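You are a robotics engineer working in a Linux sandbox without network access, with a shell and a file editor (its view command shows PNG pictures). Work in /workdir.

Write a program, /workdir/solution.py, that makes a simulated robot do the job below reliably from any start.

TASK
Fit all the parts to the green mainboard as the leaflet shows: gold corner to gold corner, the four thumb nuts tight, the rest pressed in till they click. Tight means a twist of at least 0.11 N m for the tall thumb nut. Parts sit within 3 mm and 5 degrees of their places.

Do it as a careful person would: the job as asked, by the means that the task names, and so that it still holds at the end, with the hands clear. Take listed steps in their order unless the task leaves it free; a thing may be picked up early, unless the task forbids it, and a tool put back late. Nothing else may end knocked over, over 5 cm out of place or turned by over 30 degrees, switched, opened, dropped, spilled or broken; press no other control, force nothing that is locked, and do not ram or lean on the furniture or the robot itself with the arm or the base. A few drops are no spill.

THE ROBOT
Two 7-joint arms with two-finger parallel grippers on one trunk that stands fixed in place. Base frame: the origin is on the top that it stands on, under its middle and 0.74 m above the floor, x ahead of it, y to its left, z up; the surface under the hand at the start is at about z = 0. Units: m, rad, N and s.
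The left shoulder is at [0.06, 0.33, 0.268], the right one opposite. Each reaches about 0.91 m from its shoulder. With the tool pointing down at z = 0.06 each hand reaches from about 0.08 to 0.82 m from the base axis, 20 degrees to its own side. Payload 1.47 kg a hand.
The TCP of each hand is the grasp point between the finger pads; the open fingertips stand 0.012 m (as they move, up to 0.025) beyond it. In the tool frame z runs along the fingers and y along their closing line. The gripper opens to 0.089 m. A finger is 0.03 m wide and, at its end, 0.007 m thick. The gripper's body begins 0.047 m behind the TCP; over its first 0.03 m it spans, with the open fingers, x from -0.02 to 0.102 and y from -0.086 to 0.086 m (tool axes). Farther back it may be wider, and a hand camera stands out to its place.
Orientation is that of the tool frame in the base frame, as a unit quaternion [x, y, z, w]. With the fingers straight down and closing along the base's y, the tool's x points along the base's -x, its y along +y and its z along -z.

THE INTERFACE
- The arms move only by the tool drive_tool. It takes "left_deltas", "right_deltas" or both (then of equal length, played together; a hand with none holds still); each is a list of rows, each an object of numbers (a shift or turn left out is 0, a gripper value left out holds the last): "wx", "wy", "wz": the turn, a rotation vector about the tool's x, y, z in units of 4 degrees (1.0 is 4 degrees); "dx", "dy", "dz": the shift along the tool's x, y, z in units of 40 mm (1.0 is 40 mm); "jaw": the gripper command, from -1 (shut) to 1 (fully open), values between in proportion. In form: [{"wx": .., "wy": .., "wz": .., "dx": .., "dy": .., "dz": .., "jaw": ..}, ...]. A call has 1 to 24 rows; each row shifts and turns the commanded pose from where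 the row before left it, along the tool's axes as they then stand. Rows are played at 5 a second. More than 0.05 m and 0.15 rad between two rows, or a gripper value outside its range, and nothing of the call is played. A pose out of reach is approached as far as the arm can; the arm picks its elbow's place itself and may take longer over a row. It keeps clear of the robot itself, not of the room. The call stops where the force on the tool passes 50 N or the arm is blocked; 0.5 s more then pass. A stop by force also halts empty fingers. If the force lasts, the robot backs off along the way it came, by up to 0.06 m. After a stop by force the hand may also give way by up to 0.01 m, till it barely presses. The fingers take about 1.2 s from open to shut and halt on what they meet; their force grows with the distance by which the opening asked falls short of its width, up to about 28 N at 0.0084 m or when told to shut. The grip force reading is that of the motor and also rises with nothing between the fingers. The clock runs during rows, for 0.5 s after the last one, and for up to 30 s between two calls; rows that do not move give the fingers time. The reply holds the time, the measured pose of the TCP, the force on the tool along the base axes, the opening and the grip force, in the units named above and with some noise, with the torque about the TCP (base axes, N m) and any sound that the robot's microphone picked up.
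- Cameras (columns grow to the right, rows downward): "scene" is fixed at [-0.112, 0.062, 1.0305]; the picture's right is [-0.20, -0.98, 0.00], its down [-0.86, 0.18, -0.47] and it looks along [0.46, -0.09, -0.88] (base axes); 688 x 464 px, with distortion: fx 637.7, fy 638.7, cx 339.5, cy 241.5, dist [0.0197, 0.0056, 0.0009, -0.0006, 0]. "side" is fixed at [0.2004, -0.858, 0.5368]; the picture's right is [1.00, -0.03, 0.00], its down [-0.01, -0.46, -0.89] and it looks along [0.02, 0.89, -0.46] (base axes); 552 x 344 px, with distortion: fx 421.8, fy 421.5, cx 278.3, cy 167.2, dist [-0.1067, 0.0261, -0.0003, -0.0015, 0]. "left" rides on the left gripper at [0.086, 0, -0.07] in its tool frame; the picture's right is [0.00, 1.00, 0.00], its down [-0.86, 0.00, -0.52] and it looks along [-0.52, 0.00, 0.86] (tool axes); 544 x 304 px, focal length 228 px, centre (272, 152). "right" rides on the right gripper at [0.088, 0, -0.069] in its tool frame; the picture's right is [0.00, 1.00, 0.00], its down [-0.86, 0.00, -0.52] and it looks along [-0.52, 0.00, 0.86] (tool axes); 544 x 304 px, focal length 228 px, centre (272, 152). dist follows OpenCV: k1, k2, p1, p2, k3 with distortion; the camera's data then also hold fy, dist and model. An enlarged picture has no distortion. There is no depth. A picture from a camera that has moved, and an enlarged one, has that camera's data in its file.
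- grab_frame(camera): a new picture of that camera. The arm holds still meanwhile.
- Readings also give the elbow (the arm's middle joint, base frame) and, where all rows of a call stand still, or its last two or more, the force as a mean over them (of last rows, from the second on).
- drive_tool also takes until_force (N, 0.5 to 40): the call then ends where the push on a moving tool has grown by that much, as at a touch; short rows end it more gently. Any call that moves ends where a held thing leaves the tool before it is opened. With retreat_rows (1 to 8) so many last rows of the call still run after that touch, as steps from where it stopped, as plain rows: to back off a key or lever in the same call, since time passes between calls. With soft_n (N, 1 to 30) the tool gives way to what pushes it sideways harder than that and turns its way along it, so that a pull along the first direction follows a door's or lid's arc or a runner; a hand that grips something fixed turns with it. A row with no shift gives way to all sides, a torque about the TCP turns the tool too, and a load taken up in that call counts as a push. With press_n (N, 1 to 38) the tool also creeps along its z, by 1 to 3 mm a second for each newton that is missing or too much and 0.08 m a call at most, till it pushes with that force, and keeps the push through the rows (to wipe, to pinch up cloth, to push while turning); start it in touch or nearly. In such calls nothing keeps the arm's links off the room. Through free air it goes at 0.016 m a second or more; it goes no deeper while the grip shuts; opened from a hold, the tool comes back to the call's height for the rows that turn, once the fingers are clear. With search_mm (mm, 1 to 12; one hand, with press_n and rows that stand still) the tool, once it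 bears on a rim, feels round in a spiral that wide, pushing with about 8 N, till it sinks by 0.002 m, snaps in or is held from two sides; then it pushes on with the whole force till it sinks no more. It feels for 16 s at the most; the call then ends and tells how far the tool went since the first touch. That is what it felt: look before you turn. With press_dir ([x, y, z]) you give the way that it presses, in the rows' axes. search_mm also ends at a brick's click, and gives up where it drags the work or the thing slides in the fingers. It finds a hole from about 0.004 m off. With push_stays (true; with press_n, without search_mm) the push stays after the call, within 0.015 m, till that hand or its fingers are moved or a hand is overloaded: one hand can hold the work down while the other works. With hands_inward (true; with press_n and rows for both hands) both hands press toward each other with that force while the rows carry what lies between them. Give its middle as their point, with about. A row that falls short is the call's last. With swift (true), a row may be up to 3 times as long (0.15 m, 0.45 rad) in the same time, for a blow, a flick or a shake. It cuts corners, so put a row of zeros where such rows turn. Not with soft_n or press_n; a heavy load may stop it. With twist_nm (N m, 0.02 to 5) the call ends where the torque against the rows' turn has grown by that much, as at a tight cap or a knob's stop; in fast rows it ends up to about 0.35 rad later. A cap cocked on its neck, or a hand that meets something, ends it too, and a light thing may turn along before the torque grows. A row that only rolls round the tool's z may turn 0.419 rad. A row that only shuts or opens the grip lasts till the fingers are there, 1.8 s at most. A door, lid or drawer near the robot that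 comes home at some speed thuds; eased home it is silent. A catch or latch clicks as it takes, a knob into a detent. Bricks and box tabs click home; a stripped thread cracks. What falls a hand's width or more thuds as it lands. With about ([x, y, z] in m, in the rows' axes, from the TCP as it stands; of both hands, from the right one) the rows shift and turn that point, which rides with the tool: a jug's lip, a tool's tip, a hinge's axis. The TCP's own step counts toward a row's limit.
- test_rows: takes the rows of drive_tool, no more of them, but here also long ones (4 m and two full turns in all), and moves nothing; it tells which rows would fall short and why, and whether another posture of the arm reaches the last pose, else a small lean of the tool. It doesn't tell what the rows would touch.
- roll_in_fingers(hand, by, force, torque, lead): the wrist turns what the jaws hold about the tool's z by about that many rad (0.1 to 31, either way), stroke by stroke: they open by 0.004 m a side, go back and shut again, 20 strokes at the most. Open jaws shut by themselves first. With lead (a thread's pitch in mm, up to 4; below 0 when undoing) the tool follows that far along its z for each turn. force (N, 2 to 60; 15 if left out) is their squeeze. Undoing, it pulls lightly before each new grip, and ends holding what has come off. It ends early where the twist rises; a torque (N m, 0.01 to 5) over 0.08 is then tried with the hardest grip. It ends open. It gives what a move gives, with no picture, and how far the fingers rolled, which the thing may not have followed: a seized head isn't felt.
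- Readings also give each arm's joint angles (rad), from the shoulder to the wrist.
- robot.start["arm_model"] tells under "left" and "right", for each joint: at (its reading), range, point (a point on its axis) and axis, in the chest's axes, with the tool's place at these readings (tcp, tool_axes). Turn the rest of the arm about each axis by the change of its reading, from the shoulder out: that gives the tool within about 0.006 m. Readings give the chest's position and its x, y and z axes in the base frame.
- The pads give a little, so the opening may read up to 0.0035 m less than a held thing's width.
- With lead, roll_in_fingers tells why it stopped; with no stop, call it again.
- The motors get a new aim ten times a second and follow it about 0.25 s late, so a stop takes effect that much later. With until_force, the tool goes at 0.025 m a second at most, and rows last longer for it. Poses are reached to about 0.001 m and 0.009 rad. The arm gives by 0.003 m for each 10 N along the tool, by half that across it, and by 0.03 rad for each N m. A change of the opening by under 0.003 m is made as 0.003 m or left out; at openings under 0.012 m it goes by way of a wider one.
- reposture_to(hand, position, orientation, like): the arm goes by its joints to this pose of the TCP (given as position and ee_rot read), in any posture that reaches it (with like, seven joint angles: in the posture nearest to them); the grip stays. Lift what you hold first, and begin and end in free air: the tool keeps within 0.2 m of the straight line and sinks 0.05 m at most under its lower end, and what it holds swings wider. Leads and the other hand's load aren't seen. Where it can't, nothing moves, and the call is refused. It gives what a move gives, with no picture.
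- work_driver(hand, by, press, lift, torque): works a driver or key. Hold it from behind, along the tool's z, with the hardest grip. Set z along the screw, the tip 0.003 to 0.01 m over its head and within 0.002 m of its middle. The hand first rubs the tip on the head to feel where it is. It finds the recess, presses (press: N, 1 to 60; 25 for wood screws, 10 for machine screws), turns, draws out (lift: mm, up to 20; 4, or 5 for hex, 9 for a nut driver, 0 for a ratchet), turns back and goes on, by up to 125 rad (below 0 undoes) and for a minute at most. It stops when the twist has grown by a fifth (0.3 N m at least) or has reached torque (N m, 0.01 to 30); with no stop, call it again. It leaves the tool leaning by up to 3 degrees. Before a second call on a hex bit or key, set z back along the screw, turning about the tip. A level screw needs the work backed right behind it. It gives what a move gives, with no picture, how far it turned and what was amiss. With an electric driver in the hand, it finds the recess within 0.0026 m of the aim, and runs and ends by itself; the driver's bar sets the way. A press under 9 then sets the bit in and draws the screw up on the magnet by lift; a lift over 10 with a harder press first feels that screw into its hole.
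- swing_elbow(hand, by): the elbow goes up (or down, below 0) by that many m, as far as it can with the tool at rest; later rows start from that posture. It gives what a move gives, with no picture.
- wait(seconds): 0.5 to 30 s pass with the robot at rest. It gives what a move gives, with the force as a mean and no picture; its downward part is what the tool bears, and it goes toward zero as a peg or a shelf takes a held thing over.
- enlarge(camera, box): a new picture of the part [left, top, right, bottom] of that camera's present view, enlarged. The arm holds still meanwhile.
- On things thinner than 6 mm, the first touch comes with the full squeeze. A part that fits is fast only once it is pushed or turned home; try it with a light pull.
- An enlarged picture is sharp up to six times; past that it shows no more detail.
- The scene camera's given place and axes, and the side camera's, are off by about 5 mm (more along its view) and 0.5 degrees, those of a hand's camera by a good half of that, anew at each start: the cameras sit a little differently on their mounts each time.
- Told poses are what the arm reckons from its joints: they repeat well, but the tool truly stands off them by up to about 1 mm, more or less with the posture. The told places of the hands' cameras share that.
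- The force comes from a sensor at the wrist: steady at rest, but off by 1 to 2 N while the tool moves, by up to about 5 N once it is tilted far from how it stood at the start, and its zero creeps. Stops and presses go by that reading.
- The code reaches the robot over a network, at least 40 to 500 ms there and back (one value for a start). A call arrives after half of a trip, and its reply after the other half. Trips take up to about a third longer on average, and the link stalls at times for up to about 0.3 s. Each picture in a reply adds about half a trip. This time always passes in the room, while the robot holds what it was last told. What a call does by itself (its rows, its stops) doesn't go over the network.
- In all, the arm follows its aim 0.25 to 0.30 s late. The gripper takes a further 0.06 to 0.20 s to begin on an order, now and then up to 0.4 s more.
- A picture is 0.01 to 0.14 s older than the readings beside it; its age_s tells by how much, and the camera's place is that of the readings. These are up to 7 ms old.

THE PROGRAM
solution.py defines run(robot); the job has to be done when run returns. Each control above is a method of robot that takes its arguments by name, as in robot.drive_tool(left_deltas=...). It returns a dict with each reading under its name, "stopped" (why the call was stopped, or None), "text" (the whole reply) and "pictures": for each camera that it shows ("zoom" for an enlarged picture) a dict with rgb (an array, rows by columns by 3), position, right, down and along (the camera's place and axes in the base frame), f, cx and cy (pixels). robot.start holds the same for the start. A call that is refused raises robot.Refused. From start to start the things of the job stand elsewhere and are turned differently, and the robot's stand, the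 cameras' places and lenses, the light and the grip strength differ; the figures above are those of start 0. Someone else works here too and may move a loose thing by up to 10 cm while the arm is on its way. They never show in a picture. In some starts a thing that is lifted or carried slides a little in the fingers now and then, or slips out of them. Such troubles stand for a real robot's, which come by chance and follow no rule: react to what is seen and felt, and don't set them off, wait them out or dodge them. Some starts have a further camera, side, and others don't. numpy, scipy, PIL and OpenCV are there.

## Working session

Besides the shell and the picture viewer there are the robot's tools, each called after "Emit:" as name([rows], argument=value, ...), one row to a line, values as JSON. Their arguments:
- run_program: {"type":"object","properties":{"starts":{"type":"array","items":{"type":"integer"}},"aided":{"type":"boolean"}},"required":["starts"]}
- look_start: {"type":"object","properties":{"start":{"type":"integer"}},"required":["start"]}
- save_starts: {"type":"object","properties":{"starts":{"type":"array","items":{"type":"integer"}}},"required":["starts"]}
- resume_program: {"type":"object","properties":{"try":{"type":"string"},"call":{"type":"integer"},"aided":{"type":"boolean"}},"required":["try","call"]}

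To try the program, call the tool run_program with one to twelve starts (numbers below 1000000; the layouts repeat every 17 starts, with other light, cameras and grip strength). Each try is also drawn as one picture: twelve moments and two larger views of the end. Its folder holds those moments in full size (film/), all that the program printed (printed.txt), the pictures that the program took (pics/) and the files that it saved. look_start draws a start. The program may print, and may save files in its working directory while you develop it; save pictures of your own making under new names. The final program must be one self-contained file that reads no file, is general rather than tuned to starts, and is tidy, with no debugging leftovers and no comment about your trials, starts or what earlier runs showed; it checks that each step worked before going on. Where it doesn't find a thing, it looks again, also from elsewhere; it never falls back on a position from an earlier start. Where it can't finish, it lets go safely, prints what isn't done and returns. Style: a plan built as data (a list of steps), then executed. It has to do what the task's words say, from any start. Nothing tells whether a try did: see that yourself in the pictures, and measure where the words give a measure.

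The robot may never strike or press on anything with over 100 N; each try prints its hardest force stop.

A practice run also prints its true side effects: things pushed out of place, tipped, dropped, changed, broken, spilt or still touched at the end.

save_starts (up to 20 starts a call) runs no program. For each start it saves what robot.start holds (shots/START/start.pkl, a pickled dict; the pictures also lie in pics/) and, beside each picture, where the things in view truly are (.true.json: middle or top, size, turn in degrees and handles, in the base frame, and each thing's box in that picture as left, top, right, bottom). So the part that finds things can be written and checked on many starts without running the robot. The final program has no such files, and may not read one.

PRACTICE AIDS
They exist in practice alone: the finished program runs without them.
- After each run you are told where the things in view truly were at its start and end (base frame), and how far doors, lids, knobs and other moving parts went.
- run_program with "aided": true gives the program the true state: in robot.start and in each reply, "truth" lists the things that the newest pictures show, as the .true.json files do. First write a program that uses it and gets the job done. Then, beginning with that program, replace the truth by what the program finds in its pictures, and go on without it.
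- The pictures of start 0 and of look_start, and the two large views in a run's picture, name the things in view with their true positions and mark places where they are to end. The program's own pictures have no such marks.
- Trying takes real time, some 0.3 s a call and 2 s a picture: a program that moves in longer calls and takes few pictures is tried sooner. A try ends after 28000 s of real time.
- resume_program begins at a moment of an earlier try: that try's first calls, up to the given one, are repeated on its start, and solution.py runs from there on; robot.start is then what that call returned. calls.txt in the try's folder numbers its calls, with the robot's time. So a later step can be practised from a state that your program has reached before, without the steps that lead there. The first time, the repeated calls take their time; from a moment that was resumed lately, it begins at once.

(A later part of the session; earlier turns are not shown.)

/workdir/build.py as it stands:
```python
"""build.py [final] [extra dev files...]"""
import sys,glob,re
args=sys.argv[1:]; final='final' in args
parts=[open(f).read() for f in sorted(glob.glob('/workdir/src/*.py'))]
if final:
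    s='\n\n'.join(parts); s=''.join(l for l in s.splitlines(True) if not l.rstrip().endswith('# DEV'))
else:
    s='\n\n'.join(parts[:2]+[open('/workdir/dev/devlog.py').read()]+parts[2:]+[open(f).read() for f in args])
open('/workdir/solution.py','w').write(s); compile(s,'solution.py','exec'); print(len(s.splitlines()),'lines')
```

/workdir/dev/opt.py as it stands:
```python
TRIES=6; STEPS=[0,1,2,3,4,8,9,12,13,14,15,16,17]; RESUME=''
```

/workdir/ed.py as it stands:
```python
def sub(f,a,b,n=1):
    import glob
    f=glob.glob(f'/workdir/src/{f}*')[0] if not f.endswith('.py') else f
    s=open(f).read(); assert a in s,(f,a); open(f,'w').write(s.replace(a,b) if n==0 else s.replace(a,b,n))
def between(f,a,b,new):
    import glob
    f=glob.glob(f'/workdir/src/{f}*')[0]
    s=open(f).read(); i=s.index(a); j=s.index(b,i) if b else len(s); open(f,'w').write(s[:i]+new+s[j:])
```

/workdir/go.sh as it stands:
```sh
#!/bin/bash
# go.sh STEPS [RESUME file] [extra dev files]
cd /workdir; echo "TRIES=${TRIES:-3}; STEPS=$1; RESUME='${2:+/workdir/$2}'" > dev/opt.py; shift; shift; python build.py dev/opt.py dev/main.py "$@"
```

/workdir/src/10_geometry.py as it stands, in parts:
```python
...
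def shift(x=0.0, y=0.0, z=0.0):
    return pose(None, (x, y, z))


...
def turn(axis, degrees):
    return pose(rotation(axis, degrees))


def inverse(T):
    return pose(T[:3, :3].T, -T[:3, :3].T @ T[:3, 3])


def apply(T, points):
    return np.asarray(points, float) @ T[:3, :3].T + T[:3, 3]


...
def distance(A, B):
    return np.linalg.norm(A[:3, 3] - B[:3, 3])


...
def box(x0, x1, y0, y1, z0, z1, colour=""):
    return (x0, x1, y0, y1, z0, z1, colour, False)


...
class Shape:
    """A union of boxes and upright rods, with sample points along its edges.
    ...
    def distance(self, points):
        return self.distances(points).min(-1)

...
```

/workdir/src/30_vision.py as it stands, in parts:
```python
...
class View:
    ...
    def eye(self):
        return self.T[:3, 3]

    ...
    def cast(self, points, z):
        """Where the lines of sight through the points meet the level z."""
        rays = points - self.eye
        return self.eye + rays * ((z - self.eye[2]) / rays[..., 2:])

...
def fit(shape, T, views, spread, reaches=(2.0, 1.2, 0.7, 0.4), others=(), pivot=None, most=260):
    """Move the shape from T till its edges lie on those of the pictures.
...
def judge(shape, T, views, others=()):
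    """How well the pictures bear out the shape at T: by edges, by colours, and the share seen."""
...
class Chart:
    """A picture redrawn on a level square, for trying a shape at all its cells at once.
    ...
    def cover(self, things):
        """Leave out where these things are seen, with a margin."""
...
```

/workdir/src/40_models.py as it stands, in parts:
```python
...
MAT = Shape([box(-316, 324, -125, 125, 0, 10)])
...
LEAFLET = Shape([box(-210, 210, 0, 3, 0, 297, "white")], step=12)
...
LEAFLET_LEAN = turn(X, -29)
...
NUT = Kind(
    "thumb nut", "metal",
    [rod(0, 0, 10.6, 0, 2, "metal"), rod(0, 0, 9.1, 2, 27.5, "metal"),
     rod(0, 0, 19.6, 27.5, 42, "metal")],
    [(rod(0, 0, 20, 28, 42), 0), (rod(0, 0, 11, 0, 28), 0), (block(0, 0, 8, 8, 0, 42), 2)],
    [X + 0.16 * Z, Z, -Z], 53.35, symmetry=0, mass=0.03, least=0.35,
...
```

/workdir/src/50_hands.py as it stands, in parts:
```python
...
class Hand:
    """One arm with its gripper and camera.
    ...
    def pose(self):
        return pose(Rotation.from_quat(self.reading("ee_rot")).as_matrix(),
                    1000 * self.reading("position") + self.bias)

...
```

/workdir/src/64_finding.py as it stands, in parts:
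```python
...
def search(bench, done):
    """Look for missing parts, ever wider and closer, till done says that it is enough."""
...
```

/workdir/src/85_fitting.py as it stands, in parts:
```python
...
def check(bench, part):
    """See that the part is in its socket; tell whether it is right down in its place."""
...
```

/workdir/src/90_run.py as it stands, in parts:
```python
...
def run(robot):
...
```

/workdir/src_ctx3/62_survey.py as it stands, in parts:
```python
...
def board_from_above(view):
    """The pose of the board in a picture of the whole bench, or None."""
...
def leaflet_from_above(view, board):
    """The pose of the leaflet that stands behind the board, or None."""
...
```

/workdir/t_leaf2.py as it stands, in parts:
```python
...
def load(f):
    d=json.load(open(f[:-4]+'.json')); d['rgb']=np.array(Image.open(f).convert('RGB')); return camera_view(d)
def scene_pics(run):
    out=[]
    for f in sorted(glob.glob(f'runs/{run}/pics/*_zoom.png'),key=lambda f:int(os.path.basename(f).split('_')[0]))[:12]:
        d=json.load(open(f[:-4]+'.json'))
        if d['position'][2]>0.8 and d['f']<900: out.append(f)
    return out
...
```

```bash
cd /workdir; cat > t_leaf3.py <<'E'
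from t_leaf2 import *
from multiprocessing import Pool
FOOT=Shape([box(-210,210,0,3,0,297,'white')],step=12)
def scores(view,T):
    out=[judge(LEAFLET,T,[view])]
    for top in (150,100):
        v=copy(view); v.admits=lambda P:apply(inverse(T),P)[:,2]<top
        out.append(judge(LEAFLET,T,[v]))
    return np.array(out)
def one(run):
    fs=scene_pics(run)
    if not fs: return None
    view=load(fs[0]); board=board_from_above(view)
    if board is None: return run+' no board'
    chart = Chart(view, apply(board, (0, 260, 120)), 330, 3.0).cover([(MAT, board)])
    stances = [board @ shift(0, 190) @ turn(Z, a) @ LEAFLET_LEAN for a in range(-20, 21, 2)]
    fits=[]
    for sc, T in chart.search(LEAFLET, stances, 2, detail=160)[:12]:
        foot = view.cast(T[:3, 3], 0)
        fits.append(fit(LEAFLET, pose(T[:3, :3], foot), [view], (10, 10, 0.1, 0.7, 0.1, 3),(4, 3, 2, 1.5), pivot=pose(board[:3, :3], foot)))
    S=np.array([scores(view,T) for T in fits]); k=S[:,0,0].argmax(); k2=S[:,1,0].argmax()
    wrong=[i for i,T in enumerate(fits) if distance(T,fits[k])>12]
    return f'{int(run.split("start")[1])%17:2} {run:13} z{view.eye[2]:.0f} {(inverse(board)@fits[k])[:2,3].round()} best {S[k,:,0]} seen {S[k,0,2]:.2f} wrong {S[wrong,:,0].max(0) if wrong else ""} {"DIFFERS" if k2 in wrong else ""}'
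if __name__=='__main__':
    runs=[os.path.basename(d) for p in ('011','012','013','014','021','023','024','025','026') for d in sorted(glob.glob(f'runs/{p}_*'))]
    print('\n'.join(sorted(r for r in Pool(2).map(one,runs) if r)))
E
time python t_leaf3.py
```

```text
 0 011_start17   z1038 [ -5. 173.] best [0.58 0.87 0.85] seen 0.71 wrong [0.26 0.4  0.37] 
 0 013_start34   z1015 [ -7. 185.] best [0.83 0.71 0.69] seen 1.00 wrong [0.55 0.48 0.5 ] 
 0 021_start51   z1004 [ -5. 181.] best [0.84 0.71 0.72] seen 1.00 wrong [0.56 0.59 0.55] 
 0 024_start85   z1058 [ -4. 172.] best [0.95 0.96 0.96] seen 1.00 wrong [0.59 0.56 0.64] 
 0 025_start102  z1040 [ -5. 172.] best [0.88 0.97 0.97] seen 0.76 wrong [0.62 0.57 0.64] 
 0 026_start119  z1035 [ -5. 172.] best [0.71 0.91 0.92] seen 0.72 wrong [0.52 0.45 0.46] 
 1 011_start18   z1093 [-24. 175.] best [0.44 0.31 0.33] seen 0.86 wrong [0.41 0.21 0.19] 
 1 021_start52   z1068 [ 63. 187.] best [0.85 0.88 0.91] seen 0.93 wrong [0.62 0.57 0.64] 
 1 023_start69   z1088 [ 64. 188.] best [0.78 0.9  0.91] seen 0.91 wrong [0.48 0.56 0.6 ] 
 1 025_start103  z1027 [ 63. 189.] best [0.93 0.92 0.92] seen 0.51 wrong [0.54 0.56 0.64] 
 2 011_start19   z1060 [ 13. 167.] best [0.67 0.54 0.54] seen 0.95 wrong [0.56 0.39 0.46] 
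 2 021_start53   z993 [ 13. 171.] best [0.86 0.84 0.86] seen 0.52 wrong [0.41 0.51 0.61] 
 2 023_start70   z1026 [ 12. 168.] best [0.9  0.95 0.96] seen 0.80 wrong [0.61 0.57 0.63] 
 2 025_start104  z1042 [ 12. 167.] best [0.93 0.94 0.94] seen 0.72 wrong [0.55 0.58 0.63] 
 3 011_start20   z1056 [-41. 156.] best [0.8  0.89 0.9 ] seen 0.63 wrong [0.51 0.46 0.53] 
 3 014_start37   z1018 [-42. 157.] best [0.8  0.81 0.84] seen 0.83 wrong [0.62 0.52 0.54] 
 3 021_start54   z1034 [-42. 154.] best [0.91 0.89 0.89] seen 0.87 wrong [0.6  0.53 0.54] 
 3 023_start71   z1032 [-43. 156.] best [0.88 0.89 0.87] seen 0.88 wrong [0.6  0.53 0.58] 
 3 024_start88   z1070 [-41. 153.] best [0.95 0.96 0.96] seen 0.71 wrong [0.53 0.54 0.59] 
 3 025_start105  z1346 [-40. 157.] best [0.5  0.89 0.89] seen 1.00 wrong [0.41 0.64 0.65] 
 4 011_start21   z1021 [-80. 175.] best [0.81 0.79 0.84] seen 0.45 wrong [0.44 0.48 0.51] 
 4 023_start72   z995 [-81. 173.] best [0.98 0.97 0.97] seen 0.54 wrong [0.39 0.38 0.35] 
 4 025_start106  z1011 [-85. 174.] best [0.71 0.84 0.85] seen 0.90 wrong [0.53 0.56 0.6 ] 
 5 011_start22   z1078 [ 13. 180.] best [0.96 0.96 0.97] seen 0.49 wrong [0.39 0.43 0.51] 
 5 021_start56   z1020 [ 13. 181.] best [0.94 0.93 0.93] seen 0.49 wrong [0.55 0.57 0.62] 
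 5 024_start90   z1047 [ 10. 180.] best [0.73 0.92 0.92] seen 0.67 wrong [0.47 0.53 0.58] 
 5 025_start107  z1007 [  8. 183.] best [0.72 0.53 0.51] seen 1.00 wrong [0.44 0.48 0.57] 
 6 011_start23   z1051 [-60. 162.] best [0.71 0.76 0.79] seen 0.70 wrong [0.55 0.61 0.67] 
 6 014_start40   z1062 [-70. 164.] best [0.82 0.72 0.72] seen 0.99 wrong [0.59 0.52 0.56] 
 6 021_start57   z1329 [-62. 164.] best [0.91 0.93 0.92] seen 0.91 wrong [0.61 0.51 0.57] 
 6 024_start91   z1000 [-62. 164.] best [0.86 0.88 0.86] seen 0.95 wrong [0.59 0.53 0.58] 
 6 025_start108  z1047 [-61. 164.] best [0.91 0.93 0.93] seen 0.58 wrong [0.46 0.55 0.59] 
 7 011_start24   z1029 [-21. 189.] best [0.53 0.81 0.81] seen 0.82 wrong [0.33 0.54 0.62] 
 7 023_start75   z1012 [-21. 197.] best [0.8  0.66 0.66] seen 0.95 wrong [0.59 0.59 0.58] 
 7 025_start109  z1059 [-20. 186.] best [0.91 0.92 0.94] seen 0.41 wrong [0.51 0.51 0.46] 
 8 011_start25   z1045 [ 64. 191.] best [0.8  0.98 0.97] seen 1.00 wrong [0.46 0.56 0.62] 
 8 014_start42   z1072 [ 64. 193.] best [0.94 0.93 0.93] seen 0.49 wrong [0.53 0.56 0.64] 
 8 021_start59   z1034 [ 61. 196.] best [0.78 0.83 0.85] seen 0.73 wrong [0.49 0.56 0.63] 
 8 024_start93   z1110 [ 63. 194.] best [0.78 0.82 0.85] seen 0.65 wrong [0.47 0.57 0.65] 
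 8 026_start110  z1024 [ 62. 205.] best [0.85 0.74 0.73] seen 1.00 wrong [0.66 0.63 0.59] 
 9 012_start26   z992 [-43. 208.] best [0.98 0.98 0.98] seen 0.51 wrong [0.48 0.51 0.52] 
 9 023_start77   z1008 [-44. 220.] best [0.8  0.6  0.58] seen 0.97 wrong [0.49 0.54 0.6 ] 
 9 024_start94   z1085 [-43. 209.] best [0.96 0.95 0.95] seen 0.51 wrong [0.56 0.56 0.63] 
 9 026_start111  z1026 [-41. 210.] best [0.82 0.82 0.78] seen 0.69 wrong [0.49 0.54 0.6 ] 
10 012_start27   z1041 [-20. 201.] best [0.63 0.89 0.87] seen 0.75 wrong [0.47 0.51 0.52] 
10 014_start44   z1028 [-19. 203.] best [0.9  0.89 0.9 ] seen 0.53 wrong [0.46 0.53 0.59] 
10 021_start61   z994 [-20. 200.] best [0.98 0.98 0.98] seen 0.53 wrong [0.31 0.37 0.34] 
10 024_start95   z1021 [-20. 200.] best [0.98 0.98 0.97] seen 0.49 wrong [0.41 0.43 0.45] 
10 026_start112  z997 [-19. 202.] best [0.98 0.98 0.98] seen 0.48 wrong [0.52 0.56 0.63] 
11 012_start28   z1026 [ 19. 172.] best [0.65 0.9  0.9 ] seen 0.84 wrong [0.4  0.44 0.49] 
11 014_start45   z1029 [ 19. 173.] best [0.6  0.8  0.84] seen 0.71 wrong [0.46 0.58 0.67] 
11 021_start62   z1084 [ 19. 169.] best [0.95 0.97 0.97] seen 0.78 wrong [0.63 0.5  0.59] 
11 024_start96   z1057 [ 18. 170.] best [0.98 0.98 0.98] seen 0.55 wrong [0.47 0.63 0.69] 
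11 026_start113  z1079 [ 18. 171.] best [0.85 0.9  0.93] seen 0.80 wrong [0.66 0.57 0.59] 
12 012_start29   z1030 [ 42. 203.] best [0.66 0.95 0.94] seen 0.78 wrong [0.31 0.46 0.52] 
12 014_start46   z1018 [ 40. 203.] best [0.98 0.97 0.97] seen 0.49 wrong [0.44 0.48 0.58] 
12 021_start63   z998 [ 41. 203.] best [0.96 0.96 0.95] seen 0.49 wrong [0.53 0.61 0.68] 
12 024_start97   z1028 [ 42. 203.] best [0.94 0.93 0.93] seen 0.43 wrong [0.52 0.52 0.59] 
12 026_start114  z1018 [ 41. 204.] best [0.92 0.95 0.95] seen 1.00 wrong [0.61 0.57 0.64] 
13 012_start30   z1060 [  9. 199.] best [0.63 0.69 0.72] seen 0.51 wrong [0.22 0.25 0.32] 
13 014_start47   z1036 [  7. 199.] best [0.88 0.88 0.9 ] seen 0.50 wrong [0.57 0.57 0.65] 
13 023_start81   z1047 [  6. 195.] best [0.86 0.86 0.9 ] seen 0.51 wrong [0.5  0.53 0.59] 
13 024_start98   z1040 [  7. 209.] best [0.7  0.49 0.48] seen 1.00 wrong [0.51 0.49 0.48] 
13 026_start115  z1016 [  6. 198.] best [0.96 0.95 0.95] seen 0.52 wrong [0.51 0.58 0.65] 
14 012_start31   z1006 [113. 195.] best [0.55 0.74 0.81] seen 0.71 wrong [0.3  0.48 0.52] 
14 023_start82   z1038 [113. 193.] best [0.97 0.97 0.97] seen 0.50 wrong [0.44 0.46 0.49] 
14 026_start116  z1049 [115. 195.] best [0.68 0.88 0.89] seen 0.70 wrong [0.49 0.57 0.65] 
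15 012_start32   z1077 [  5. 168.] best [0.51 0.76 0.79] seen 0.67 wrong [0.3  0.51 0.54] 
15 023_start83   z1077 [ -1. 163.] best [0.9  0.94 0.95] seen 0.89 wrong [0.61 0.56 0.62] 
15 025_start100  z1015 [  1. 165.] best [0.75 0.94 0.94] seen 1.00 wrong [0.44 0.41 0.41] 
15 026_start117  z1383 [  1. 169.] best [0.38 0.82 0.87] seen 1.00 wrong [0.33 0.67 0.69] 
16 012_start33   z1367 [ 52. 195.] best [0.64 0.95 0.95] seen 1.00 wrong [0.42 0.47 0.42] 
16 014_start50   z1024 [ 51. 195.] best [0.93 0.94 0.94] seen 0.60 wrong [0.52 0.54 0.57] 
16 023_start84   z1062 [ 45. 205.] best [0.66 0.31 0.21] seen 1.00 wrong [0.46 0.46 0.41] 
16 025_start101  z1102 [ 50. 194.] best [0.98 0.98 0.97] seen 0.55 wrong [0.46 0.55 0.58] 
16 026_start118  z1051 [ 48. 197.] best [0.78 0.82 0.84] seen 0.46 wrong [0.56 0.57 0.63] 
real	0m51.664s
user	1m34.633s
sys	0m0.854s
```

```bash
cd /workdir; cat > t_leaf4.py <<'E'
from t_leaf2 import *
from multiprocessing import Pool
def one(run):
    fs=scene_pics(run)
    if not fs: return None
    view=load(fs[0]); board=board_from_above(view)
    if board is None: return run+' no board'
    low=copy(view); low.admits=lambda P:P[:,2]<130
    chart = Chart(view, apply(board, (0, 260, 120)), 330, 3.0).cover([(MAT, board)])
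    stances = [board @ shift(0, 190) @ turn(Z, a) @ LEAFLET_LEAN for a in range(-20, 21, 2)]
    fits=[]
    for sc, T in chart.search(LEAFLET, stances, 2, detail=160)[:12]:
        foot = view.cast(T[:3, 3], 0)
        for v in (view,low): fits.append(fit(LEAFLET, pose(T[:3, :3], foot), [v], (10, 10, 0.1, 0.7, 0.1, 3),(4, 3, 2, 1.5), pivot=pose(board[:3, :3], foot)))
    S=np.array([[judge(LEAFLET,T,[v])[0] for v in (view,low)] for T in fits])
    def d(k):
        L=inverse(board)@fits[k]; return f'{L[:2,3].round()} lean {np.degrees(np.arccos(L[2,2])):.1f} yaw {np.degrees(np.arctan2(L[1,0],L[0,0])):.1f} {S[k]}'
    return f'{int(run.split("start")[1])%17:2} {run:13} A {d(2*S[::2,0].argmax())}  B {d(S[:,1].argmax())}  C {d(S.sum(1).argmax())}'
if __name__=='__main__':
    runs=[os.path.basename(d) for p in ('023','024','025','026') for d in sorted(glob.glob(f'runs/{p}_*'))]
    print('\n'.join(sorted(r for r in Pool(2).map(one,runs) if r)))
E
time python t_leaf4.py
```

```text
 0 024_start85   A [ -4. 172.] lean 31.2 yaw -0.5 [0.95 0.96]  B [ -4. 171.] lean 29.3 yaw -0.5 [0.71 0.97]  C [ -4. 172.] lean 31.2 yaw -0.5 [0.95 0.96]
 0 025_start102  A [ -5. 172.] lean 28.7 yaw -0.3 [0.88 0.97]  B [ -5. 172.] lean 28.8 yaw -0.3 [0.87 0.97]  C [ -5. 172.] lean 28.7 yaw -0.3 [0.88 0.97]
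 0 026_start119  A [ -5. 172.] lean 28.4 yaw 0.2 [0.71 0.91]  B [ -5. 172.] lean 28.4 yaw 0.2 [0.71 0.91]  C [ -5. 172.] lean 28.4 yaw 0.2 [0.71 0.91]
 1 023_start69   A [ 64. 188.] lean 29.5 yaw 5.7 [0.78 0.9 ]  B [ 64. 188.] lean 28.7 yaw 5.7 [0.68 0.92]  C [ 64. 188.] lean 29.5 yaw 5.7 [0.78 0.9 ]
 1 025_start103  A [ 63. 189.] lean 28.4 yaw 5.8 [0.93 0.92]  B [ 63. 189.] lean 28.4 yaw 5.8 [0.93 0.92]  C [ 63. 189.] lean 28.4 yaw 5.8 [0.93 0.92]
 2 023_start70   A [ 12. 168.] lean 30.7 yaw 6.1 [0.9  0.95]  B [ 13. 168.] lean 29.1 yaw 6.1 [0.77 0.98]  C [ 12. 168.] lean 30.7 yaw 6.1 [0.9  0.95]
 2 025_start104  A [ 12. 167.] lean 30.1 yaw 5.4 [0.93 0.94]  B [ 12. 167.] lean 30.1 yaw 5.4 [0.93 0.94]  C [ 12. 167.] lean 30.1 yaw 5.4 [0.93 0.94]
 3 023_start71   A [-43. 156.] lean 30.8 yaw -2.7 [0.88 0.89]  B [-43. 155.] lean 29.0 yaw -3.0 [0.75 0.97]  C [-43. 156.] lean 30.8 yaw -2.7 [0.88 0.89]
 3 024_start88   A [-41. 153.] lean 30.7 yaw -3.5 [0.95 0.96]  B [-41. 153.] lean 30.7 yaw -3.5 [0.95 0.96]  C [-41. 153.] lean 30.7 yaw -3.5 [0.95 0.96]
 3 025_start105  A [-40. 157.] lean 28.6 yaw -3.8 [0.5  0.89]  B [-40. 157.] lean 28.6 yaw -3.8 [0.5  0.89]  C [-40. 157.] lean 28.6 yaw -3.8 [0.5  0.89]
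 4 023_start72   A [-81. 173.] lean 29.0 yaw 6.6 [0.98 0.97]  B [-81. 173.] lean 28.8 yaw 6.6 [0.98 0.97]  C [-81. 173.] lean 29.0 yaw 6.6 [0.98 0.97]
 4 025_start106  A [-85. 174.] lean 30.2 yaw 7.0 [0.71 0.84]  B [-85. 174.] lean 30.2 yaw 7.0 [0.71 0.84]  C [-85. 174.] lean 30.2 yaw 7.0 [0.71 0.84]
 5 024_start90   A [ 10. 180.] lean 28.3 yaw 1.3 [0.73 0.92]  B [ 10. 180.] lean 28.3 yaw 1.3 [0.73 0.92]  C [ 10. 180.] lean 28.3 yaw 1.3 [0.73 0.92]
 5 025_start107  A [  8. 183.] lean 31.3 yaw 1.7 [0.72 0.53]  B [ 10. 180.] lean 28.8 yaw 1.4 [0.69 0.92]  C [ 10. 180.] lean 29.1 yaw 1.3 [0.71 0.9 ]
 6 024_start91   A [-62. 164.] lean 30.3 yaw -2.8 [0.86 0.88]  B [-61. 163.] lean 28.9 yaw -3.3 [0.78 0.97]  C [-61. 163.] lean 28.9 yaw -3.3 [0.78 0.97]
 6 025_start108  A [-61. 164.] lean 28.7 yaw -3.0 [0.91 0.93]  B [-61. 164.] lean 28.5 yaw -3.0 [0.91 0.93]  C [-61. 164.] lean 28.5 yaw -3.0 [0.91 0.93]
 7 023_start75   A [-21. 197.] lean 28.2 yaw 1.9 [0.8  0.66]  B [-21. 187.] lean 28.7 yaw 1.9 [0.75 0.96]  C [-21. 187.] lean 28.7 yaw 1.9 [0.75 0.96]
 7 025_start109  A [-20. 186.] lean 29.5 yaw 1.2 [0.91 0.92]  B [-20. 186.] lean 29.5 yaw 1.2 [0.91 0.92]  C [-20. 186.] lean 29.5 yaw 1.2 [0.91 0.92]
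 8 024_start93   A [ 63. 194.] lean 29.7 yaw 4.1 [0.78 0.82]  B [ 64. 194.] lean 28.4 yaw 4.1 [0.71 0.83]  C [ 63. 194.] lean 29.7 yaw 4.1 [0.78 0.82]
 8 026_start110  A [ 62. 205.] lean 28.9 yaw 4.8 [0.85 0.74]  B [ 69. 206.] lean 28.8 yaw 4.7 [0.84 0.75]  C [ 69. 206.] lean 28.8 yaw 4.7 [0.84 0.75]
 9 023_start77   A [-44. 220.] lean 27.4 yaw -0.0 [0.8 0.6]  B [-39. 211.] lean 28.9 yaw 3.3 [0.51 0.63]  C [-44. 220.] lean 27.4 yaw -0.0 [0.8 0.6]
 9 024_start94   A [-43. 209.] lean 28.7 yaw -0.5 [0.96 0.95]  B [-43. 209.] lean 28.6 yaw -0.5 [0.96 0.96]  C [-43. 209.] lean 28.6 yaw -0.5 [0.96 0.96]
 9 026_start111  A [-41. 210.] lean 29.9 yaw 0.2 [0.82 0.82]  B [-43. 209.] lean 28.9 yaw -0.7 [0.74 0.97]  C [-42. 209.] lean 29.7 yaw -0.4 [0.78 0.95]
10 024_start95   A [-20. 200.] lean 29.4 yaw -1.5 [0.98 0.98]  B [-20. 200.] lean 29.4 yaw -1.5 [0.98 0.98]  C [-20. 200.] lean 29.4 yaw -1.5 [0.98 0.98]
10 026_start112  A [-19. 202.] lean 29.2 yaw -1.8 [0.98 0.98]  B [-19. 202.] lean 29.0 yaw -1.8 [0.98 0.98]  C [-19. 202.] lean 29.2 yaw -1.8 [0.98 0.98]
11 024_start96   A [ 18. 170.] lean 29.5 yaw -1.2 [0.98 0.98]  B [ 18. 170.] lean 29.5 yaw -1.2 [0.98 0.98]  C [ 18. 170.] lean 29.5 yaw -1.2 [0.98 0.98]
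11 026_start113  A [ 18. 171.] lean 31.3 yaw -1.2 [0.85 0.9 ]  B [ 18. 171.] lean 28.7 yaw -1.1 [0.79 0.97]  C [ 18. 171.] lean 28.7 yaw -1.1 [0.79 0.97]
12 024_start97   A [ 42. 203.] lean 28.4 yaw -3.6 [0.94 0.93]  B [ 42. 203.] lean 28.5 yaw -3.6 [0.94 0.93]  C [ 42. 203.] lean 28.5 yaw -3.6 [0.94 0.93]
12 026_start114  A [ 41. 204.] lean 31.0 yaw -3.4 [0.92 0.95]  B [ 41. 203.] lean 29.1 yaw -3.3 [0.73 0.98]  C [ 41. 204.] lean 31.0 yaw -3.4 [0.92 0.95]
13 023_start81   A [  6. 195.] lean 29.2 yaw 1.1 [0.86 0.86]  B [  7. 195.] lean 29.2 yaw 1.1 [0.87 0.88]  C [  7. 195.] lean 29.2 yaw 1.1 [0.87 0.88]
13 024_start98   A [  7. 209.] lean 28.4 yaw 1.1 [0.7  0.49]  B [  9. 200.] lean 28.7 yaw 1.2 [0.7  0.92]  C [  9. 200.] lean 28.7 yaw 1.2 [0.7  0.92]
13 026_start115  A [  6. 198.] lean 28.7 yaw 1.8 [0.96 0.95]  B [  6. 198.] lean 28.8 yaw 1.8 [0.96 0.95]  C [  6. 198.] lean 28.8 yaw 1.8 [0.96 0.95]
14 023_start82   A [113. 193.] lean 29.2 yaw 3.9 [0.97 0.97]  B [113. 193.] lean 29.0 yaw 3.9 [0.97 0.97]  C [113. 193.] lean 29.2 yaw 3.8 [0.97 0.97]
14 026_start116  A [115. 195.] lean 28.0 yaw 3.8 [0.68 0.88]  B [115. 195.] lean 28.0 yaw 3.8 [0.68 0.88]  C [115. 195.] lean 28.0 yaw 3.8 [0.68 0.88]
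15 023_start83   A [ -1. 163.] lean 31.0 yaw 5.6 [0.9  0.94]  B [ -1. 163.] lean 28.9 yaw 5.5 [0.75 0.97]  C [ -1. 163.] lean 31.0 yaw 5.6 [0.9  0.94]
15 025_start100  A [  1. 165.] lean 29.1 yaw 4.8 [0.75 0.94]  B [  1. 165.] lean 28.7 yaw 5.0 [0.74 0.96]  C [  1. 165.] lean 28.7 yaw 4.9 [0.74 0.96]
15 026_start117  A [  1. 169.] lean 28.9 yaw 4.4 [0.38 0.83]  B [  1. 169.] lean 28.9 yaw 4.4 [0.38 0.84]  C [  1. 169.] lean 28.9 yaw 4.4 [0.38 0.84]
16 023_start84   A [ 45. 205.] lean 29.3 yaw -5.4 [0.66 0.31]  B [ 52. 196.] lean 29.0 yaw -5.4 [0.54 0.81]  C [ 47. 196.] lean 29.0 yaw -5.4 [0.55 0.81]
16 025_start101  A [ 50. 194.] lean 29.2 yaw -5.8 [0.98 0.98]  B [ 50. 194.] lean 28.9 yaw -5.8 [0.98 0.98]  C [ 50. 194.] lean 29.2 yaw -5.8 [0.98 0.98]
16 026_start118  A [ 48. 197.] lean 29.3 yaw -5.8 [0.78 0.82]  B [ 48. 197.] lean 29.3 yaw -5.8 [0.78 0.82]  C [ 48. 197.] lean 29.3 yaw -5.8 [0.78 0.82]
real	0m26.371s
user	0m51.191s
sys	0m0.379s
```

```bash
cd /workdir; python - <<'E'
from ed import *
between('62','def leaflet_from_above','def looked_at','''def leaflet_from_above(view, board):
    """The pose of the leaflet that stands behind the board, or None.

    It is told by its lower half, as something overhead may hide the rest.
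    """
    chart = Chart(view, apply(board, (0, 260, 120)), 330, 3.0).cover([(MAT, board)])
    stances = [board @ shift(0, 190) @ turn(Z, a) @ LEAFLET_LEAN for a in range(-20, 21, 2)]
    lower, fits = copy(view), []
    lower.admits = lambda points: points[:, 2] < 130
    for (_, T), nearer in itertools.product(chart.search(LEAFLET, stances, 2, detail=160)[:12], (0, 10)):
        foot = view.cast(T[:3, 3], 0) - nearer * board[:3, 1]
        fits.append(fit(LEAFLET, pose(T[:3, :3], foot), [lower], (10, 10, 0.1, 0.7, 0.1, 3),
                        (4, 3, 2, 1.5), pivot=pose(board[:3, :3], foot)))
    best = max(fits, key=lambda T: judge(LEAFLET, T, [lower])[0])
    return best if judge(LEAFLET, best, [lower])[0] > 0.5 else None


''')
E
cat > t_leaf5.py <<'E'
from t_leaf2 import *
from multiprocessing import Pool
def one(run):
    fs=scene_pics(run)
    if not fs: return None
    view=load(fs[0]); board=board_from_above(view)
    T=leaflet_from_above(view,board); k=int(run.split("start")[1])
    if T is None: return k%17,f'{k}:None'
    low=copy(view); low.admits=lambda P:P[:,2]<130
    L=inverse(board)@T
    return k%17,f'{k}:({L[0,3]:.0f},{L[1,3]:.0f},{np.degrees(np.arctan2(L[1,0],L[0,0])):.0f}|{judge(LEAFLET,T,[low])[0]:.2f})'
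if __name__=='__main__':
    runs=[os.path.basename(d) for p in ('013','014','021','023','024','025','026') for d in sorted(glob.glob(f'runs/{p}_*'))]
    R=[r for r in Pool(2).map(one,runs) if r]
    for k in range(17): print(k,*[t for j,t in R if j==k])
E
time python t_leaf5.py
```

```text
0 34:(-6,175,-0|0.82) 51:(-4,172,-0|0.96) 85:(-4,171,-1|0.97) 102:(-5,172,-0|0.97) 119:(-5,172,0|0.90)
1 52:(63,187,6|0.97) 69:(64,188,6|0.92) 103:(63,189,6|0.91)
2 53:(12,171,6|0.81) 70:(13,168,6|0.98) 104:(12,167,5|0.91)
3 37:(-42,157,-4|0.91) 54:(-42,153,-4|0.85) 71:(-43,155,-3|0.97) 88:(-42,153,-3|0.93) 105:(-40,157,-4|0.90)
4 72:(-81,173,7|0.97) 106:(-79,174,7|0.82)
5 56:(13,181,1|0.92) 90:(10,180,1|0.91) 107:(10,180,1|0.92)
6 40:(-63,162,-3|0.89) 57:(-62,163,-3|0.98) 91:(-61,163,-3|0.97) 108:(-61,164,-3|0.93)
7 75:(-21,187,2|0.96) 109:(-20,186,1|0.92)
8 42:(64,193,4|0.92) 59:(63,185,4|0.91) 93:(65,185,4|0.84) 110:(63,195,5|0.82)
9 77:(-44,209,-0|0.97) 94:(-43,209,-1|0.96) 111:(-43,209,-1|0.97)
10 44:(-20,203,-2|0.88) 61:(-20,200,-1|0.98) 95:(-20,200,-2|0.98) 112:(-19,202,-2|0.98)
11 45:(20,173,-1|0.81) 62:(19,169,-1|0.95) 96:(18,170,-1|0.98) 113:(18,171,-1|0.97)
12 46:(40,203,-3|0.97) 63:(41,203,-3|0.95) 97:(42,203,-4|0.93) 114:(41,203,-3|0.98)
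13 47:(5,199,2|0.87) 81:(7,195,1|0.88) 98:(8,200,1|0.92) 115:(6,198,2|0.95)
14 82:(113,193,4|0.97) 116:(115,185,4|0.89)
15 83:(-1,163,6|0.97) 100:(1,165,5|0.96) 117:(1,169,4|0.84)
16 50:(51,195,-6|0.94) 84:(52,196,-5|0.81) 101:(50,194,-6|0.98) 118:(48,197,-6|0.80)
real	0m38.001s
user	1m8.507s
sys	0m0.359s
```

```bash
cd /workdir; cat > dev/noscrew.py <<'E'
_fasten=fasten
def fasten(bench,part):
    if part.kind is NUT:
        check(bench,part); part.fast=True
    else: _fasten(bench,part)
E
TRIES=8 ./go.sh '[3,4,5,6,7,12,16,17]' '' dev/noscrew.py
```

```text
3017 lines
```

Emit:
run_program(starts=[110,111,114,115,117,118])

```text
start 110: the program ran to its end; ended at 1391 s after 744 calls; force stops 0; side effects: none; picture: runs/028_start110/film.png
truly, at the start (base frame, m): copper heat sink middle [0.177, -0.193, 0.021], turned 56.0 degrees; new processor middle [0.24, 0.299, 0.024], turned -90.0 degrees; tall thumb nut middle [0.146, -0.3, 0.009], turned 86.0 degrees; tall thumb nut middle [0.139, -0.054, 0.009], turned 41.0 degrees; tall thumb nut middle [0.241, -0.294, 0.02], turned -136.0 degrees; tall thumb nut middle [0.164, -0.006, 0.009], turned 165.0 degrees; red memory stick middle [0.272, 0.172, 0.028], turned -90.0 degrees; red memory stick middle [0.272, 0.2, 0.028], turned -90.0 degrees; red memory stick middle [0.272, 0.228, 0.028], turned -90.0 degrees; red memory stick middle [0.272, 0.256, 0.028], turned -90.0 degrees; graphics card middle [0.373, 0.24, 0.047], turned -90.0 degrees; network card middle [0.453, 0.294, 0.018], turned 109.0 degrees; narrow heat sink middle [0.458, -0.179, 0.006], turned -90.0 degrees; blue heat sink middle [0.345, -0.264, 0.02], turned -90.0 degrees; boot module middle [0.405, -0.164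, 0.031], turned -90.0 degrees; security module middle [0.454, -0.29, 0.01], turned -101.0 degrees
truly, at the end (base frame, m): copper heat sink middle [0.279, -0.022, 0.051], turned -89.0 degrees; new processor middle [0.24, 0.299, 0.024], turned -90.0 degrees; tall thumb nut middle [0.251, -0.056, 0.068], turned -102.0 degrees; tall thumb nut middle [0.309, 0.012, 0.068], turned -114.0 degrees; tall thumb nut middle [0.251, 0.012, 0.068], turned -145.0 degrees; tall thumb nut middle [0.309, -0.056, 0.068], turned -116.0 degrees; red memory stick middle [0.272, 0.172, 0.028], turned -90.0 degrees; red memory stick middle [0.272, 0.2, 0.028], turned -90.0 degrees; red memory stick middle [0.272, 0.228, 0.028], turned -90.0 degrees; red memory stick middle [0.272, 0.256, 0.028], turned -90.0 degrees; graphics card middle [0.35, -0.04, 0.064], turned -90.0 degrees; network card middle [0.389, -0.073, 0.059], turned -90.0 degrees; narrow heat sink middle [0.458, -0.179, 0.006], turned -90.0 degrees; blue heat sink middle [0.345, -0.264, 0.02], turned -90.0 degrees; boot module middle [0.405, -0.164, 0.031], turned -90.0 degrees; security module middle [0.417, -0.042, 0.044], turned 89.0 degrees
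setback: the fingers did not get round the thumb nut
setback: the fingers did not get round the thumb nut
setback: the fingers did not get round the thumb nut
setback: the fingers did not get round the thumb nut
setback: the thumb nut is not where it was seen
setback: the fingers did not get round the thumb nut
setback: the fingers did not get round the thumb nut
setback: the fingers did not get round the thumb nut
setback: the fingers did not get round the thumb nut
setback: the thumb nut is not where it was seen
setback: the thumb nut is not where it was seen
setback: the fingers did not get round the thumb nut
setback: the fingers did not get round the thumb nut
setback: the fingers did not get round the thumb nut
setback: the security module had to be moved to a place with more room
setback: the security module has been put down, to be taken anew
failed [] clock 1391.3 cpu 293 MB 417

start 111: the program ran to its end; ended at 1150 s after 607 calls; force stops 1, the hardest at 50 N; side effects: none; picture: runs/028_start111/film.png
truly, at the start (base frame, m): copper heat sink middle [0.215, -0.138, 0.027], turned -90.0 degrees; new processor middle [0.19, 0.349, 0.024], turned -90.0 degrees; tall thumb nut middle [0.229, -0.215, 0.02], turned -104.0 degrees; tall thumb nut middle [0.121, -0.185, 0.009], turned -54.0 degrees; tall thumb nut middle [0.139, -0.23, 0.02], turned -109.0 degrees; tall thumb nut middle [0.092, -0.141, 0.009], turned 8.0 degrees; red memory stick middle [0.222, 0.222, 0.028], turned -90.0 degrees; red memory stick middle [0.222, 0.25, 0.028], turned -90.0 degrees; red memory stick middle [0.222, 0.278, 0.028], turned -90.0 degrees; red memory stick middle [0.222, 0.306, 0.028], turned -90.0 degrees; graphics card middle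 [0.323, 0.29, 0.047], turned -90.0 degrees; network card middle [0.371, 0.286, 0.042], turned -90.0 degrees; narrow heat sink middle [0.409, -0.134, 0.012], turned -61.0 degrees; blue heat sink middle [0.295, -0.214, 0.02], turned -90.0 degrees; boot module middle [0.355, -0.114, 0.031], turned -90.0 degrees; security module middle [0.317, -0.114, 0.015], turned 29.0 degrees
truly, at the end (base frame, m): copper heat sink middle [0.23, 0.029, 0.051], turned -90.0 degrees; new processor middle [0.19, 0.349, 0.024], turned -90.0 degrees; tall thumb nut middle [0.259, -0.006, 0.068], turned -52.0 degrees; tall thumb nut middle [0.259, 0.062, 0.068], turned -94.0 degrees; tall thumb nut middle [0.201, -0.006, 0.068], turned -24.0 degrees; tall thumb nut middle [0.201, 0.062, 0.068], turned 119.0 degrees; red memory stick middle [0.222, 0.222, 0.028], turned -90.0 degrees; red memory stick middle [0.222, 0.25, 0.028], turned -90.0 degrees; red memory stick middle [0.222, 0.278, 0.028], turned -90.0 degrees; red memory stick middle [0.222, 0.306, 0.028], turned -90.0 degrees; graphics card middle [0.3, 0.01, 0.065], turned -90.0 degrees; network card middle [0.339, -0.023, 0.059], turned -90.0 degrees; narrow heat sink middle [0.409, -0.134, 0.012], turned -62.0 degrees; blue heat sink middle [0.295, -0.214, 0.02], turned -90.0 degrees; boot module middle [0.355, -0.114, 0.031], turned -90.0 degrees; security module middle [0.367, 0.009, 0.045], turned 92.0 degrees
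setback: the thumb nut is not where it was seen
setback: the thumb nut is not where it was seen
setback: the thumb nut is not where it was seen
setback: the thumb nut is not where it was seen
setback: the thumb nut is not where it was seen
setback: the thumb nut is not where it was seen
failed [] clock 1150.0 cpu 302 MB 406

start 114: the program ran to its end; ended at 1105 s after 546 calls; force stops 0; side effects: none; picture: runs/028_start114/film.png
truly, at the start (base frame, m): copper heat sink middle [0.215, -0.138, 0.027], turned -90.0 degrees; new processor middle [0.19, 0.349, 0.024], turned -90.0 degrees; tall thumb nut middle [0.239, -0.241, 0.02], turned -132.0 degrees; tall thumb nut middle [0.089, -0.052, 0.009], turned -118.0 degrees; tall thumb nut middle [0.217, -0.276, 0.013], turned -128.0 degrees; tall thumb nut middle [0.117, -0.172, 0.009], turned -29.0 degrees; red memory stick middle [0.222, 0.222, 0.028], turned -90.0 degrees; red memory stick middle [0.222, 0.25, 0.028], turned -90.0 degrees; red memory stick middle [0.222, 0.278, 0.028], turned -90.0 degrees; red memory stick middle [0.222, 0.306, 0.028], turned -90.0 degrees; graphics card middle [0.323, 0.29, 0.047], turned -90.0 degrees; network card middle [0.389, 0.34, 0.02], turned -41.0 degrees; narrow heat sink middle [0.295, -0.134, 0.021], turned -90.0 degrees; blue heat sink middle [0.393, -0.189, 0.02], turned 70.0 degrees; boot module middle [0.355, -0.114, 0.031], turned -90.0 degrees; security module middle [0.312, -0.193, 0.015], turned -62.0 degrees
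truly, at the end (base frame, m): copper heat sink middle [0.23, 0.028, 0.051], turned -90.0 degrees; new processor middle [0.19, 0.349, 0.024], turned -90.0 degrees; tall thumb nut middle [0.2, 0.062, 0.068], turned 47.0 degrees; tall thumb nut middle [0.2, -0.006, 0.068], turned 151.0 degrees; tall thumb nut middle [0.258, 0.062, 0.068], turned -65.0 degrees; tall thumb nut middle [0.258, -0.006, 0.068], turned -18.0 degrees; red memory stick middle [0.222, 0.222, 0.028], turned -90.0 degrees; red memory stick middle [0.222, 0.25, 0.028], turned -90.0 degrees; red memory stick middle [0.222, 0.278, 0.028], turned -90.0 degrees; red memory stick middle [0.222, 0.306, 0.028], turned -90.0 degrees; graphics card middle [0.299, 0.009, 0.064], turned -90.0 degrees; network card middle [0.338, -0.024, 0.059], turned -90.0 degrees; narrow heat sink middle [0.297, -0.133, 0.021], turned -94.0 degrees; blue heat sink middle [0.393, -0.189, 0.02], turned 70.0 degrees; boot module middle [0.355, -0.114, 0.031], turned -90.0 degrees; security module middle [0.366, 0.007, 0.045], turned -92.0 degrees
setback: the thumb nut is not where it was seen
setback: the thumb nut is not where it was seen
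setback: the thumb nut is not where it was seen
setback: the thumb nut is not where it was seen
setback: the fingers did not get round the security module
setback: the fingers did not get round the security module
failed [] clock 1104.4 cpu 236 MB 415

start 115: the program ran to its end; ended at 1112 s after 586 calls; force stops 0; side effects: none; picture: runs/028_start115/film.png
truly, at the start (base frame, m): copper heat sink middle [0.146, -0.195, 0.015], turned 110.0 degrees; new processor middle [0.24, 0.399, 0.024], turned -90.0 degrees; tall thumb nut middle [0.245, -0.242, 0.01], turned -66.0 degrees; tall thumb nut middle [0.142, -0.046, 0.009], turned 59.0 degrees; tall thumb nut middle [0.192, -0.052, 0.02], turned 94.0 degrees; tall thumb nut middle [0.272, -0.055, 0.02], turned -169.0 degrees; red memory stick middle [0.272, 0.272, 0.028], turned -90.0 degrees; red memory stick middle [0.272, 0.3, 0.028], turned -90.0 degrees; red memory stick middle [0.272, 0.328, 0.028], turned -90.0 degrees; red memory stick middle [0.272, 0.356, 0.028], turned -90.0 degrees; graphics card middle [0.451, 0.434, 0.019], turned -12.0 degrees; network card middle [0.421, 0.336, 0.042], turned -90.0 degrees; narrow heat sink middle [0.345, -0.084, 0.021], turned -90.0 degrees; blue heat sink middle [0.348, -0.18, 0.02], turned -14.0 degrees; boot module middle [0.405, -0.064, 0.031], turned -90.0 degrees; security module middle [0.432, -0.163, 0.015], turned 18.0 degrees
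truly, at the end (base frame, m): copper heat sink middle [0.279, 0.078, 0.051], turned 90.0 degrees; new processor middle [0.24, 0.399, 0.024], turned -90.0 degrees; tall thumb nut middle [0.309, 0.112, 0.068], turned -108.0 degrees; tall thumb nut middle [0.251, 0.112, 0.068], turned -26.0 degrees; tall thumb nut middle [0.309, 0.044, 0.068], turned -41.0 degrees; tall thumb nut middle [0.251, 0.044, 0.068], turned -6.0 degrees; red memory stick middle [0.272, 0.272, 0.028], turned -90.0 degrees; red memory stick middle [0.272, 0.3, 0.028], turned -90.0 degrees; red memory stick middle [0.272, 0.328, 0.028], turned -90.0 degrees; red memory stick middle [0.272, 0.356, 0.028], turned -90.0 degrees; graphics card middle [0.35, 0.06, 0.064], turned -90.0 degrees; network card middle [0.389, 0.027, 0.059], turned -90.0 degrees; narrow heat sink middle [0.345, -0.084, 0.021], turned -90.0 degrees; blue heat sink middle [0.348, -0.18, 0.02], turned -14.0 degrees; boot module middle [0.405, -0.064, 0.031], turned -90.0 degrees; security module middle [0.417, 0.058, 0.044], turned 89.0 degrees
setback: the thumb nut slipped out of the fingers
setback: the security module has shifted in the fingers
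setback: the security module has been put down, to be taken anew
setback: the fingers did not get round the graphics card
failed [] clock 1112.2 cpu 201 MB 341

start 117: the program ran to its end; ended at 1157 s after 529 calls; force stops 0; side effects: none; picture: runs/028_start117/film.png
truly, at the start (base frame, m): copper heat sink middle [0.265, -0.088, 0.027], turned -90.0 degrees; new processor middle [0.24, 0.399, 0.024], turned -90.0 degrees; tall thumb nut middle [0.161, -0.068, 0.009], turned 16.0 degrees; tall thumb nut middle [0.179, -0.117, 0.01], turned -152.0 degrees; tall thumb nut middle [0.185, -0.224, 0.009], turned 119.0 degrees; tall thumb nut middle [0.183, -0.161, 0.01], turned 171.0 degrees; red memory stick middle [0.272, 0.272, 0.028], turned -90.0 degrees; red memory stick middle [0.272, 0.3, 0.028], turned -90.0 degrees; red memory stick middle [0.272, 0.328, 0.028], turned -90.0 degrees; red memory stick middle [0.272, 0.356, 0.028], turned -90.0 degrees; graphics card middle [0.373, 0.34, 0.047], turned -90.0 degrees; network card middle [0.439, 0.408, 0.02], turned 123.0 degrees; narrow heat sink middle [0.336, -0.104, 0.016], turned -57.0 degrees; blue heat sink middle [0.34, -0.192, 0.02], turned 35.0 degrees; boot module middle [0.405, -0.064, 0.031], turned -90.0 degrees; security module middle [0.437, -0.177, 0.015], turned -111.0 degrees
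truly, at the end (base frame, m): copper heat sink middle [0.279, 0.078, 0.051], turned -89.0 degrees; new processor middle [0.24, 0.399, 0.024], turned -90.0 degrees; tall thumb nut middle [0.308, 0.112, 0.068], turned 25.0 degrees; tall thumb nut middle [0.25, 0.112, 0.068], turned -137.0 degrees; tall thumb nut middle [0.308, 0.044, 0.068], turned -142.0 degrees; tall thumb nut middle [0.25, 0.044, 0.068], turned -156.0 degrees; red memory stick middle [0.272, 0.272, 0.028], turned -90.0 degrees; red memory stick middle [0.272, 0.3, 0.028], turned -90.0 degrees; red memory stick middle [0.272, 0.328, 0.028], turned -90.0 degrees; red memory stick middle [0.272, 0.356, 0.028], turned -90.0 degrees; graphics card middle [0.349, 0.059, 0.064], turned -90.0 degrees; network card middle [0.388, 0.026, 0.059], turned -90.0 degrees; narrow heat sink middle [0.336, -0.104, 0.016], turned -57.0 degrees; blue heat sink middle [0.34, -0.192, 0.02], turned 35.0 degrees; boot module middle [0.405, -0.064, 0.031], turned -90.0 degrees; security module middle [0.416, 0.058, 0.044], turned -91.0 degrees
setback: the thumb nut has been put down, to be taken anew
setback: the thumb nut has been put down, to be taken anew
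setback: the right arm has taken another posture than planned
setback: the security module had to be moved to a place with more room
failed [] clock 1156.7 cpu 216 MB 345

start 118: the program ran to its end; ended at 863 s after 456 calls; force stops 0; side effects: none; picture: runs/028_start118/film.png
truly, at the start (base frame, m): copper heat sink middle [0.265, -0.188, 0.027], turned -90.0 degrees; new processor middle [0.24, 0.299, 0.024], turned -90.0 degrees; tall thumb nut middle [0.143, -0.135, 0.009], turned -108.0 degrees; tall thumb nut middle [0.146, -0.18, 0.009], turned -152.0 degrees; tall thumb nut middle [0.157, -0.24, 0.009], turned -45.0 degrees; tall thumb nut middle [0.199, -0.174, 0.02], turned 115.0 degrees; red memory stick middle [0.272, 0.172, 0.028], turned -90.0 degrees; red memory stick middle [0.272, 0.2, 0.028], turned -90.0 degrees; red memory stick middle [0.272, 0.228, 0.028], turned -90.0 degrees; red memory stick middle [0.272, 0.256, 0.028], turned -90.0 degrees; graphics card middle [0.373, 0.24, 0.047], turned -90.0 degrees; network card middle [0.421, 0.236, 0.042], turned -90.0 degrees; narrow heat sink middle [0.351, -0.225, 0.016], turned 127.0 degrees; blue heat sink middle [0.451, -0.167, 0.018], turned -67.0 degrees; boot module middle [0.405, -0.164, 0.031], turned -90.0 degrees; security module middle [0.428, -0.295, 0.015], turned 174.0 degrees
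truly, at the end (base frame, m): copper heat sink middle [0.28, -0.022, 0.051], turned -91.0 degrees; new processor middle [0.24, 0.299, 0.024], turned -90.0 degrees; tall thumb nut middle [0.309, 0.012, 0.068], turned 65.0 degrees; tall thumb nut middle [0.309, -0.056, 0.068], turned -76.0 degrees; tall thumb nut middle [0.251, -0.056, 0.068], turned -132.0 degrees; tall thumb nut middle [0.251, 0.012, 0.068], turned -124.0 degrees; red memory stick middle [0.272, 0.172, 0.028], turned -90.0 degrees; red memory stick middle [0.272, 0.2, 0.028], turned -90.0 degrees; red memory stick middle [0.272, 0.228, 0.028], turned -90.0 degrees; red memory stick middle [0.272, 0.256, 0.028], turned -90.0 degrees; graphics card middle [0.35, -0.041, 0.064], turned -90.0 degrees; network card middle [0.389, -0.073, 0.059], turned -90.0 degrees; narrow heat sink middle [0.351, -0.225, 0.016], turned 127.0 degrees; blue heat sink middle [0.452, -0.167, 0.017], turned -68.0 degrees; boot module middle [0.405, -0.164, 0.031], turned -90.0 degrees; security module middle [0.417, -0.042, 0.044], turned -90.0 degrees
setback: the security module had to be moved to a place with more room
setback: the security module is not where it was seen
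setback: the security module had to be moved to a place with more room
failed [] clock 863.1 cpu 190 MB 424
```

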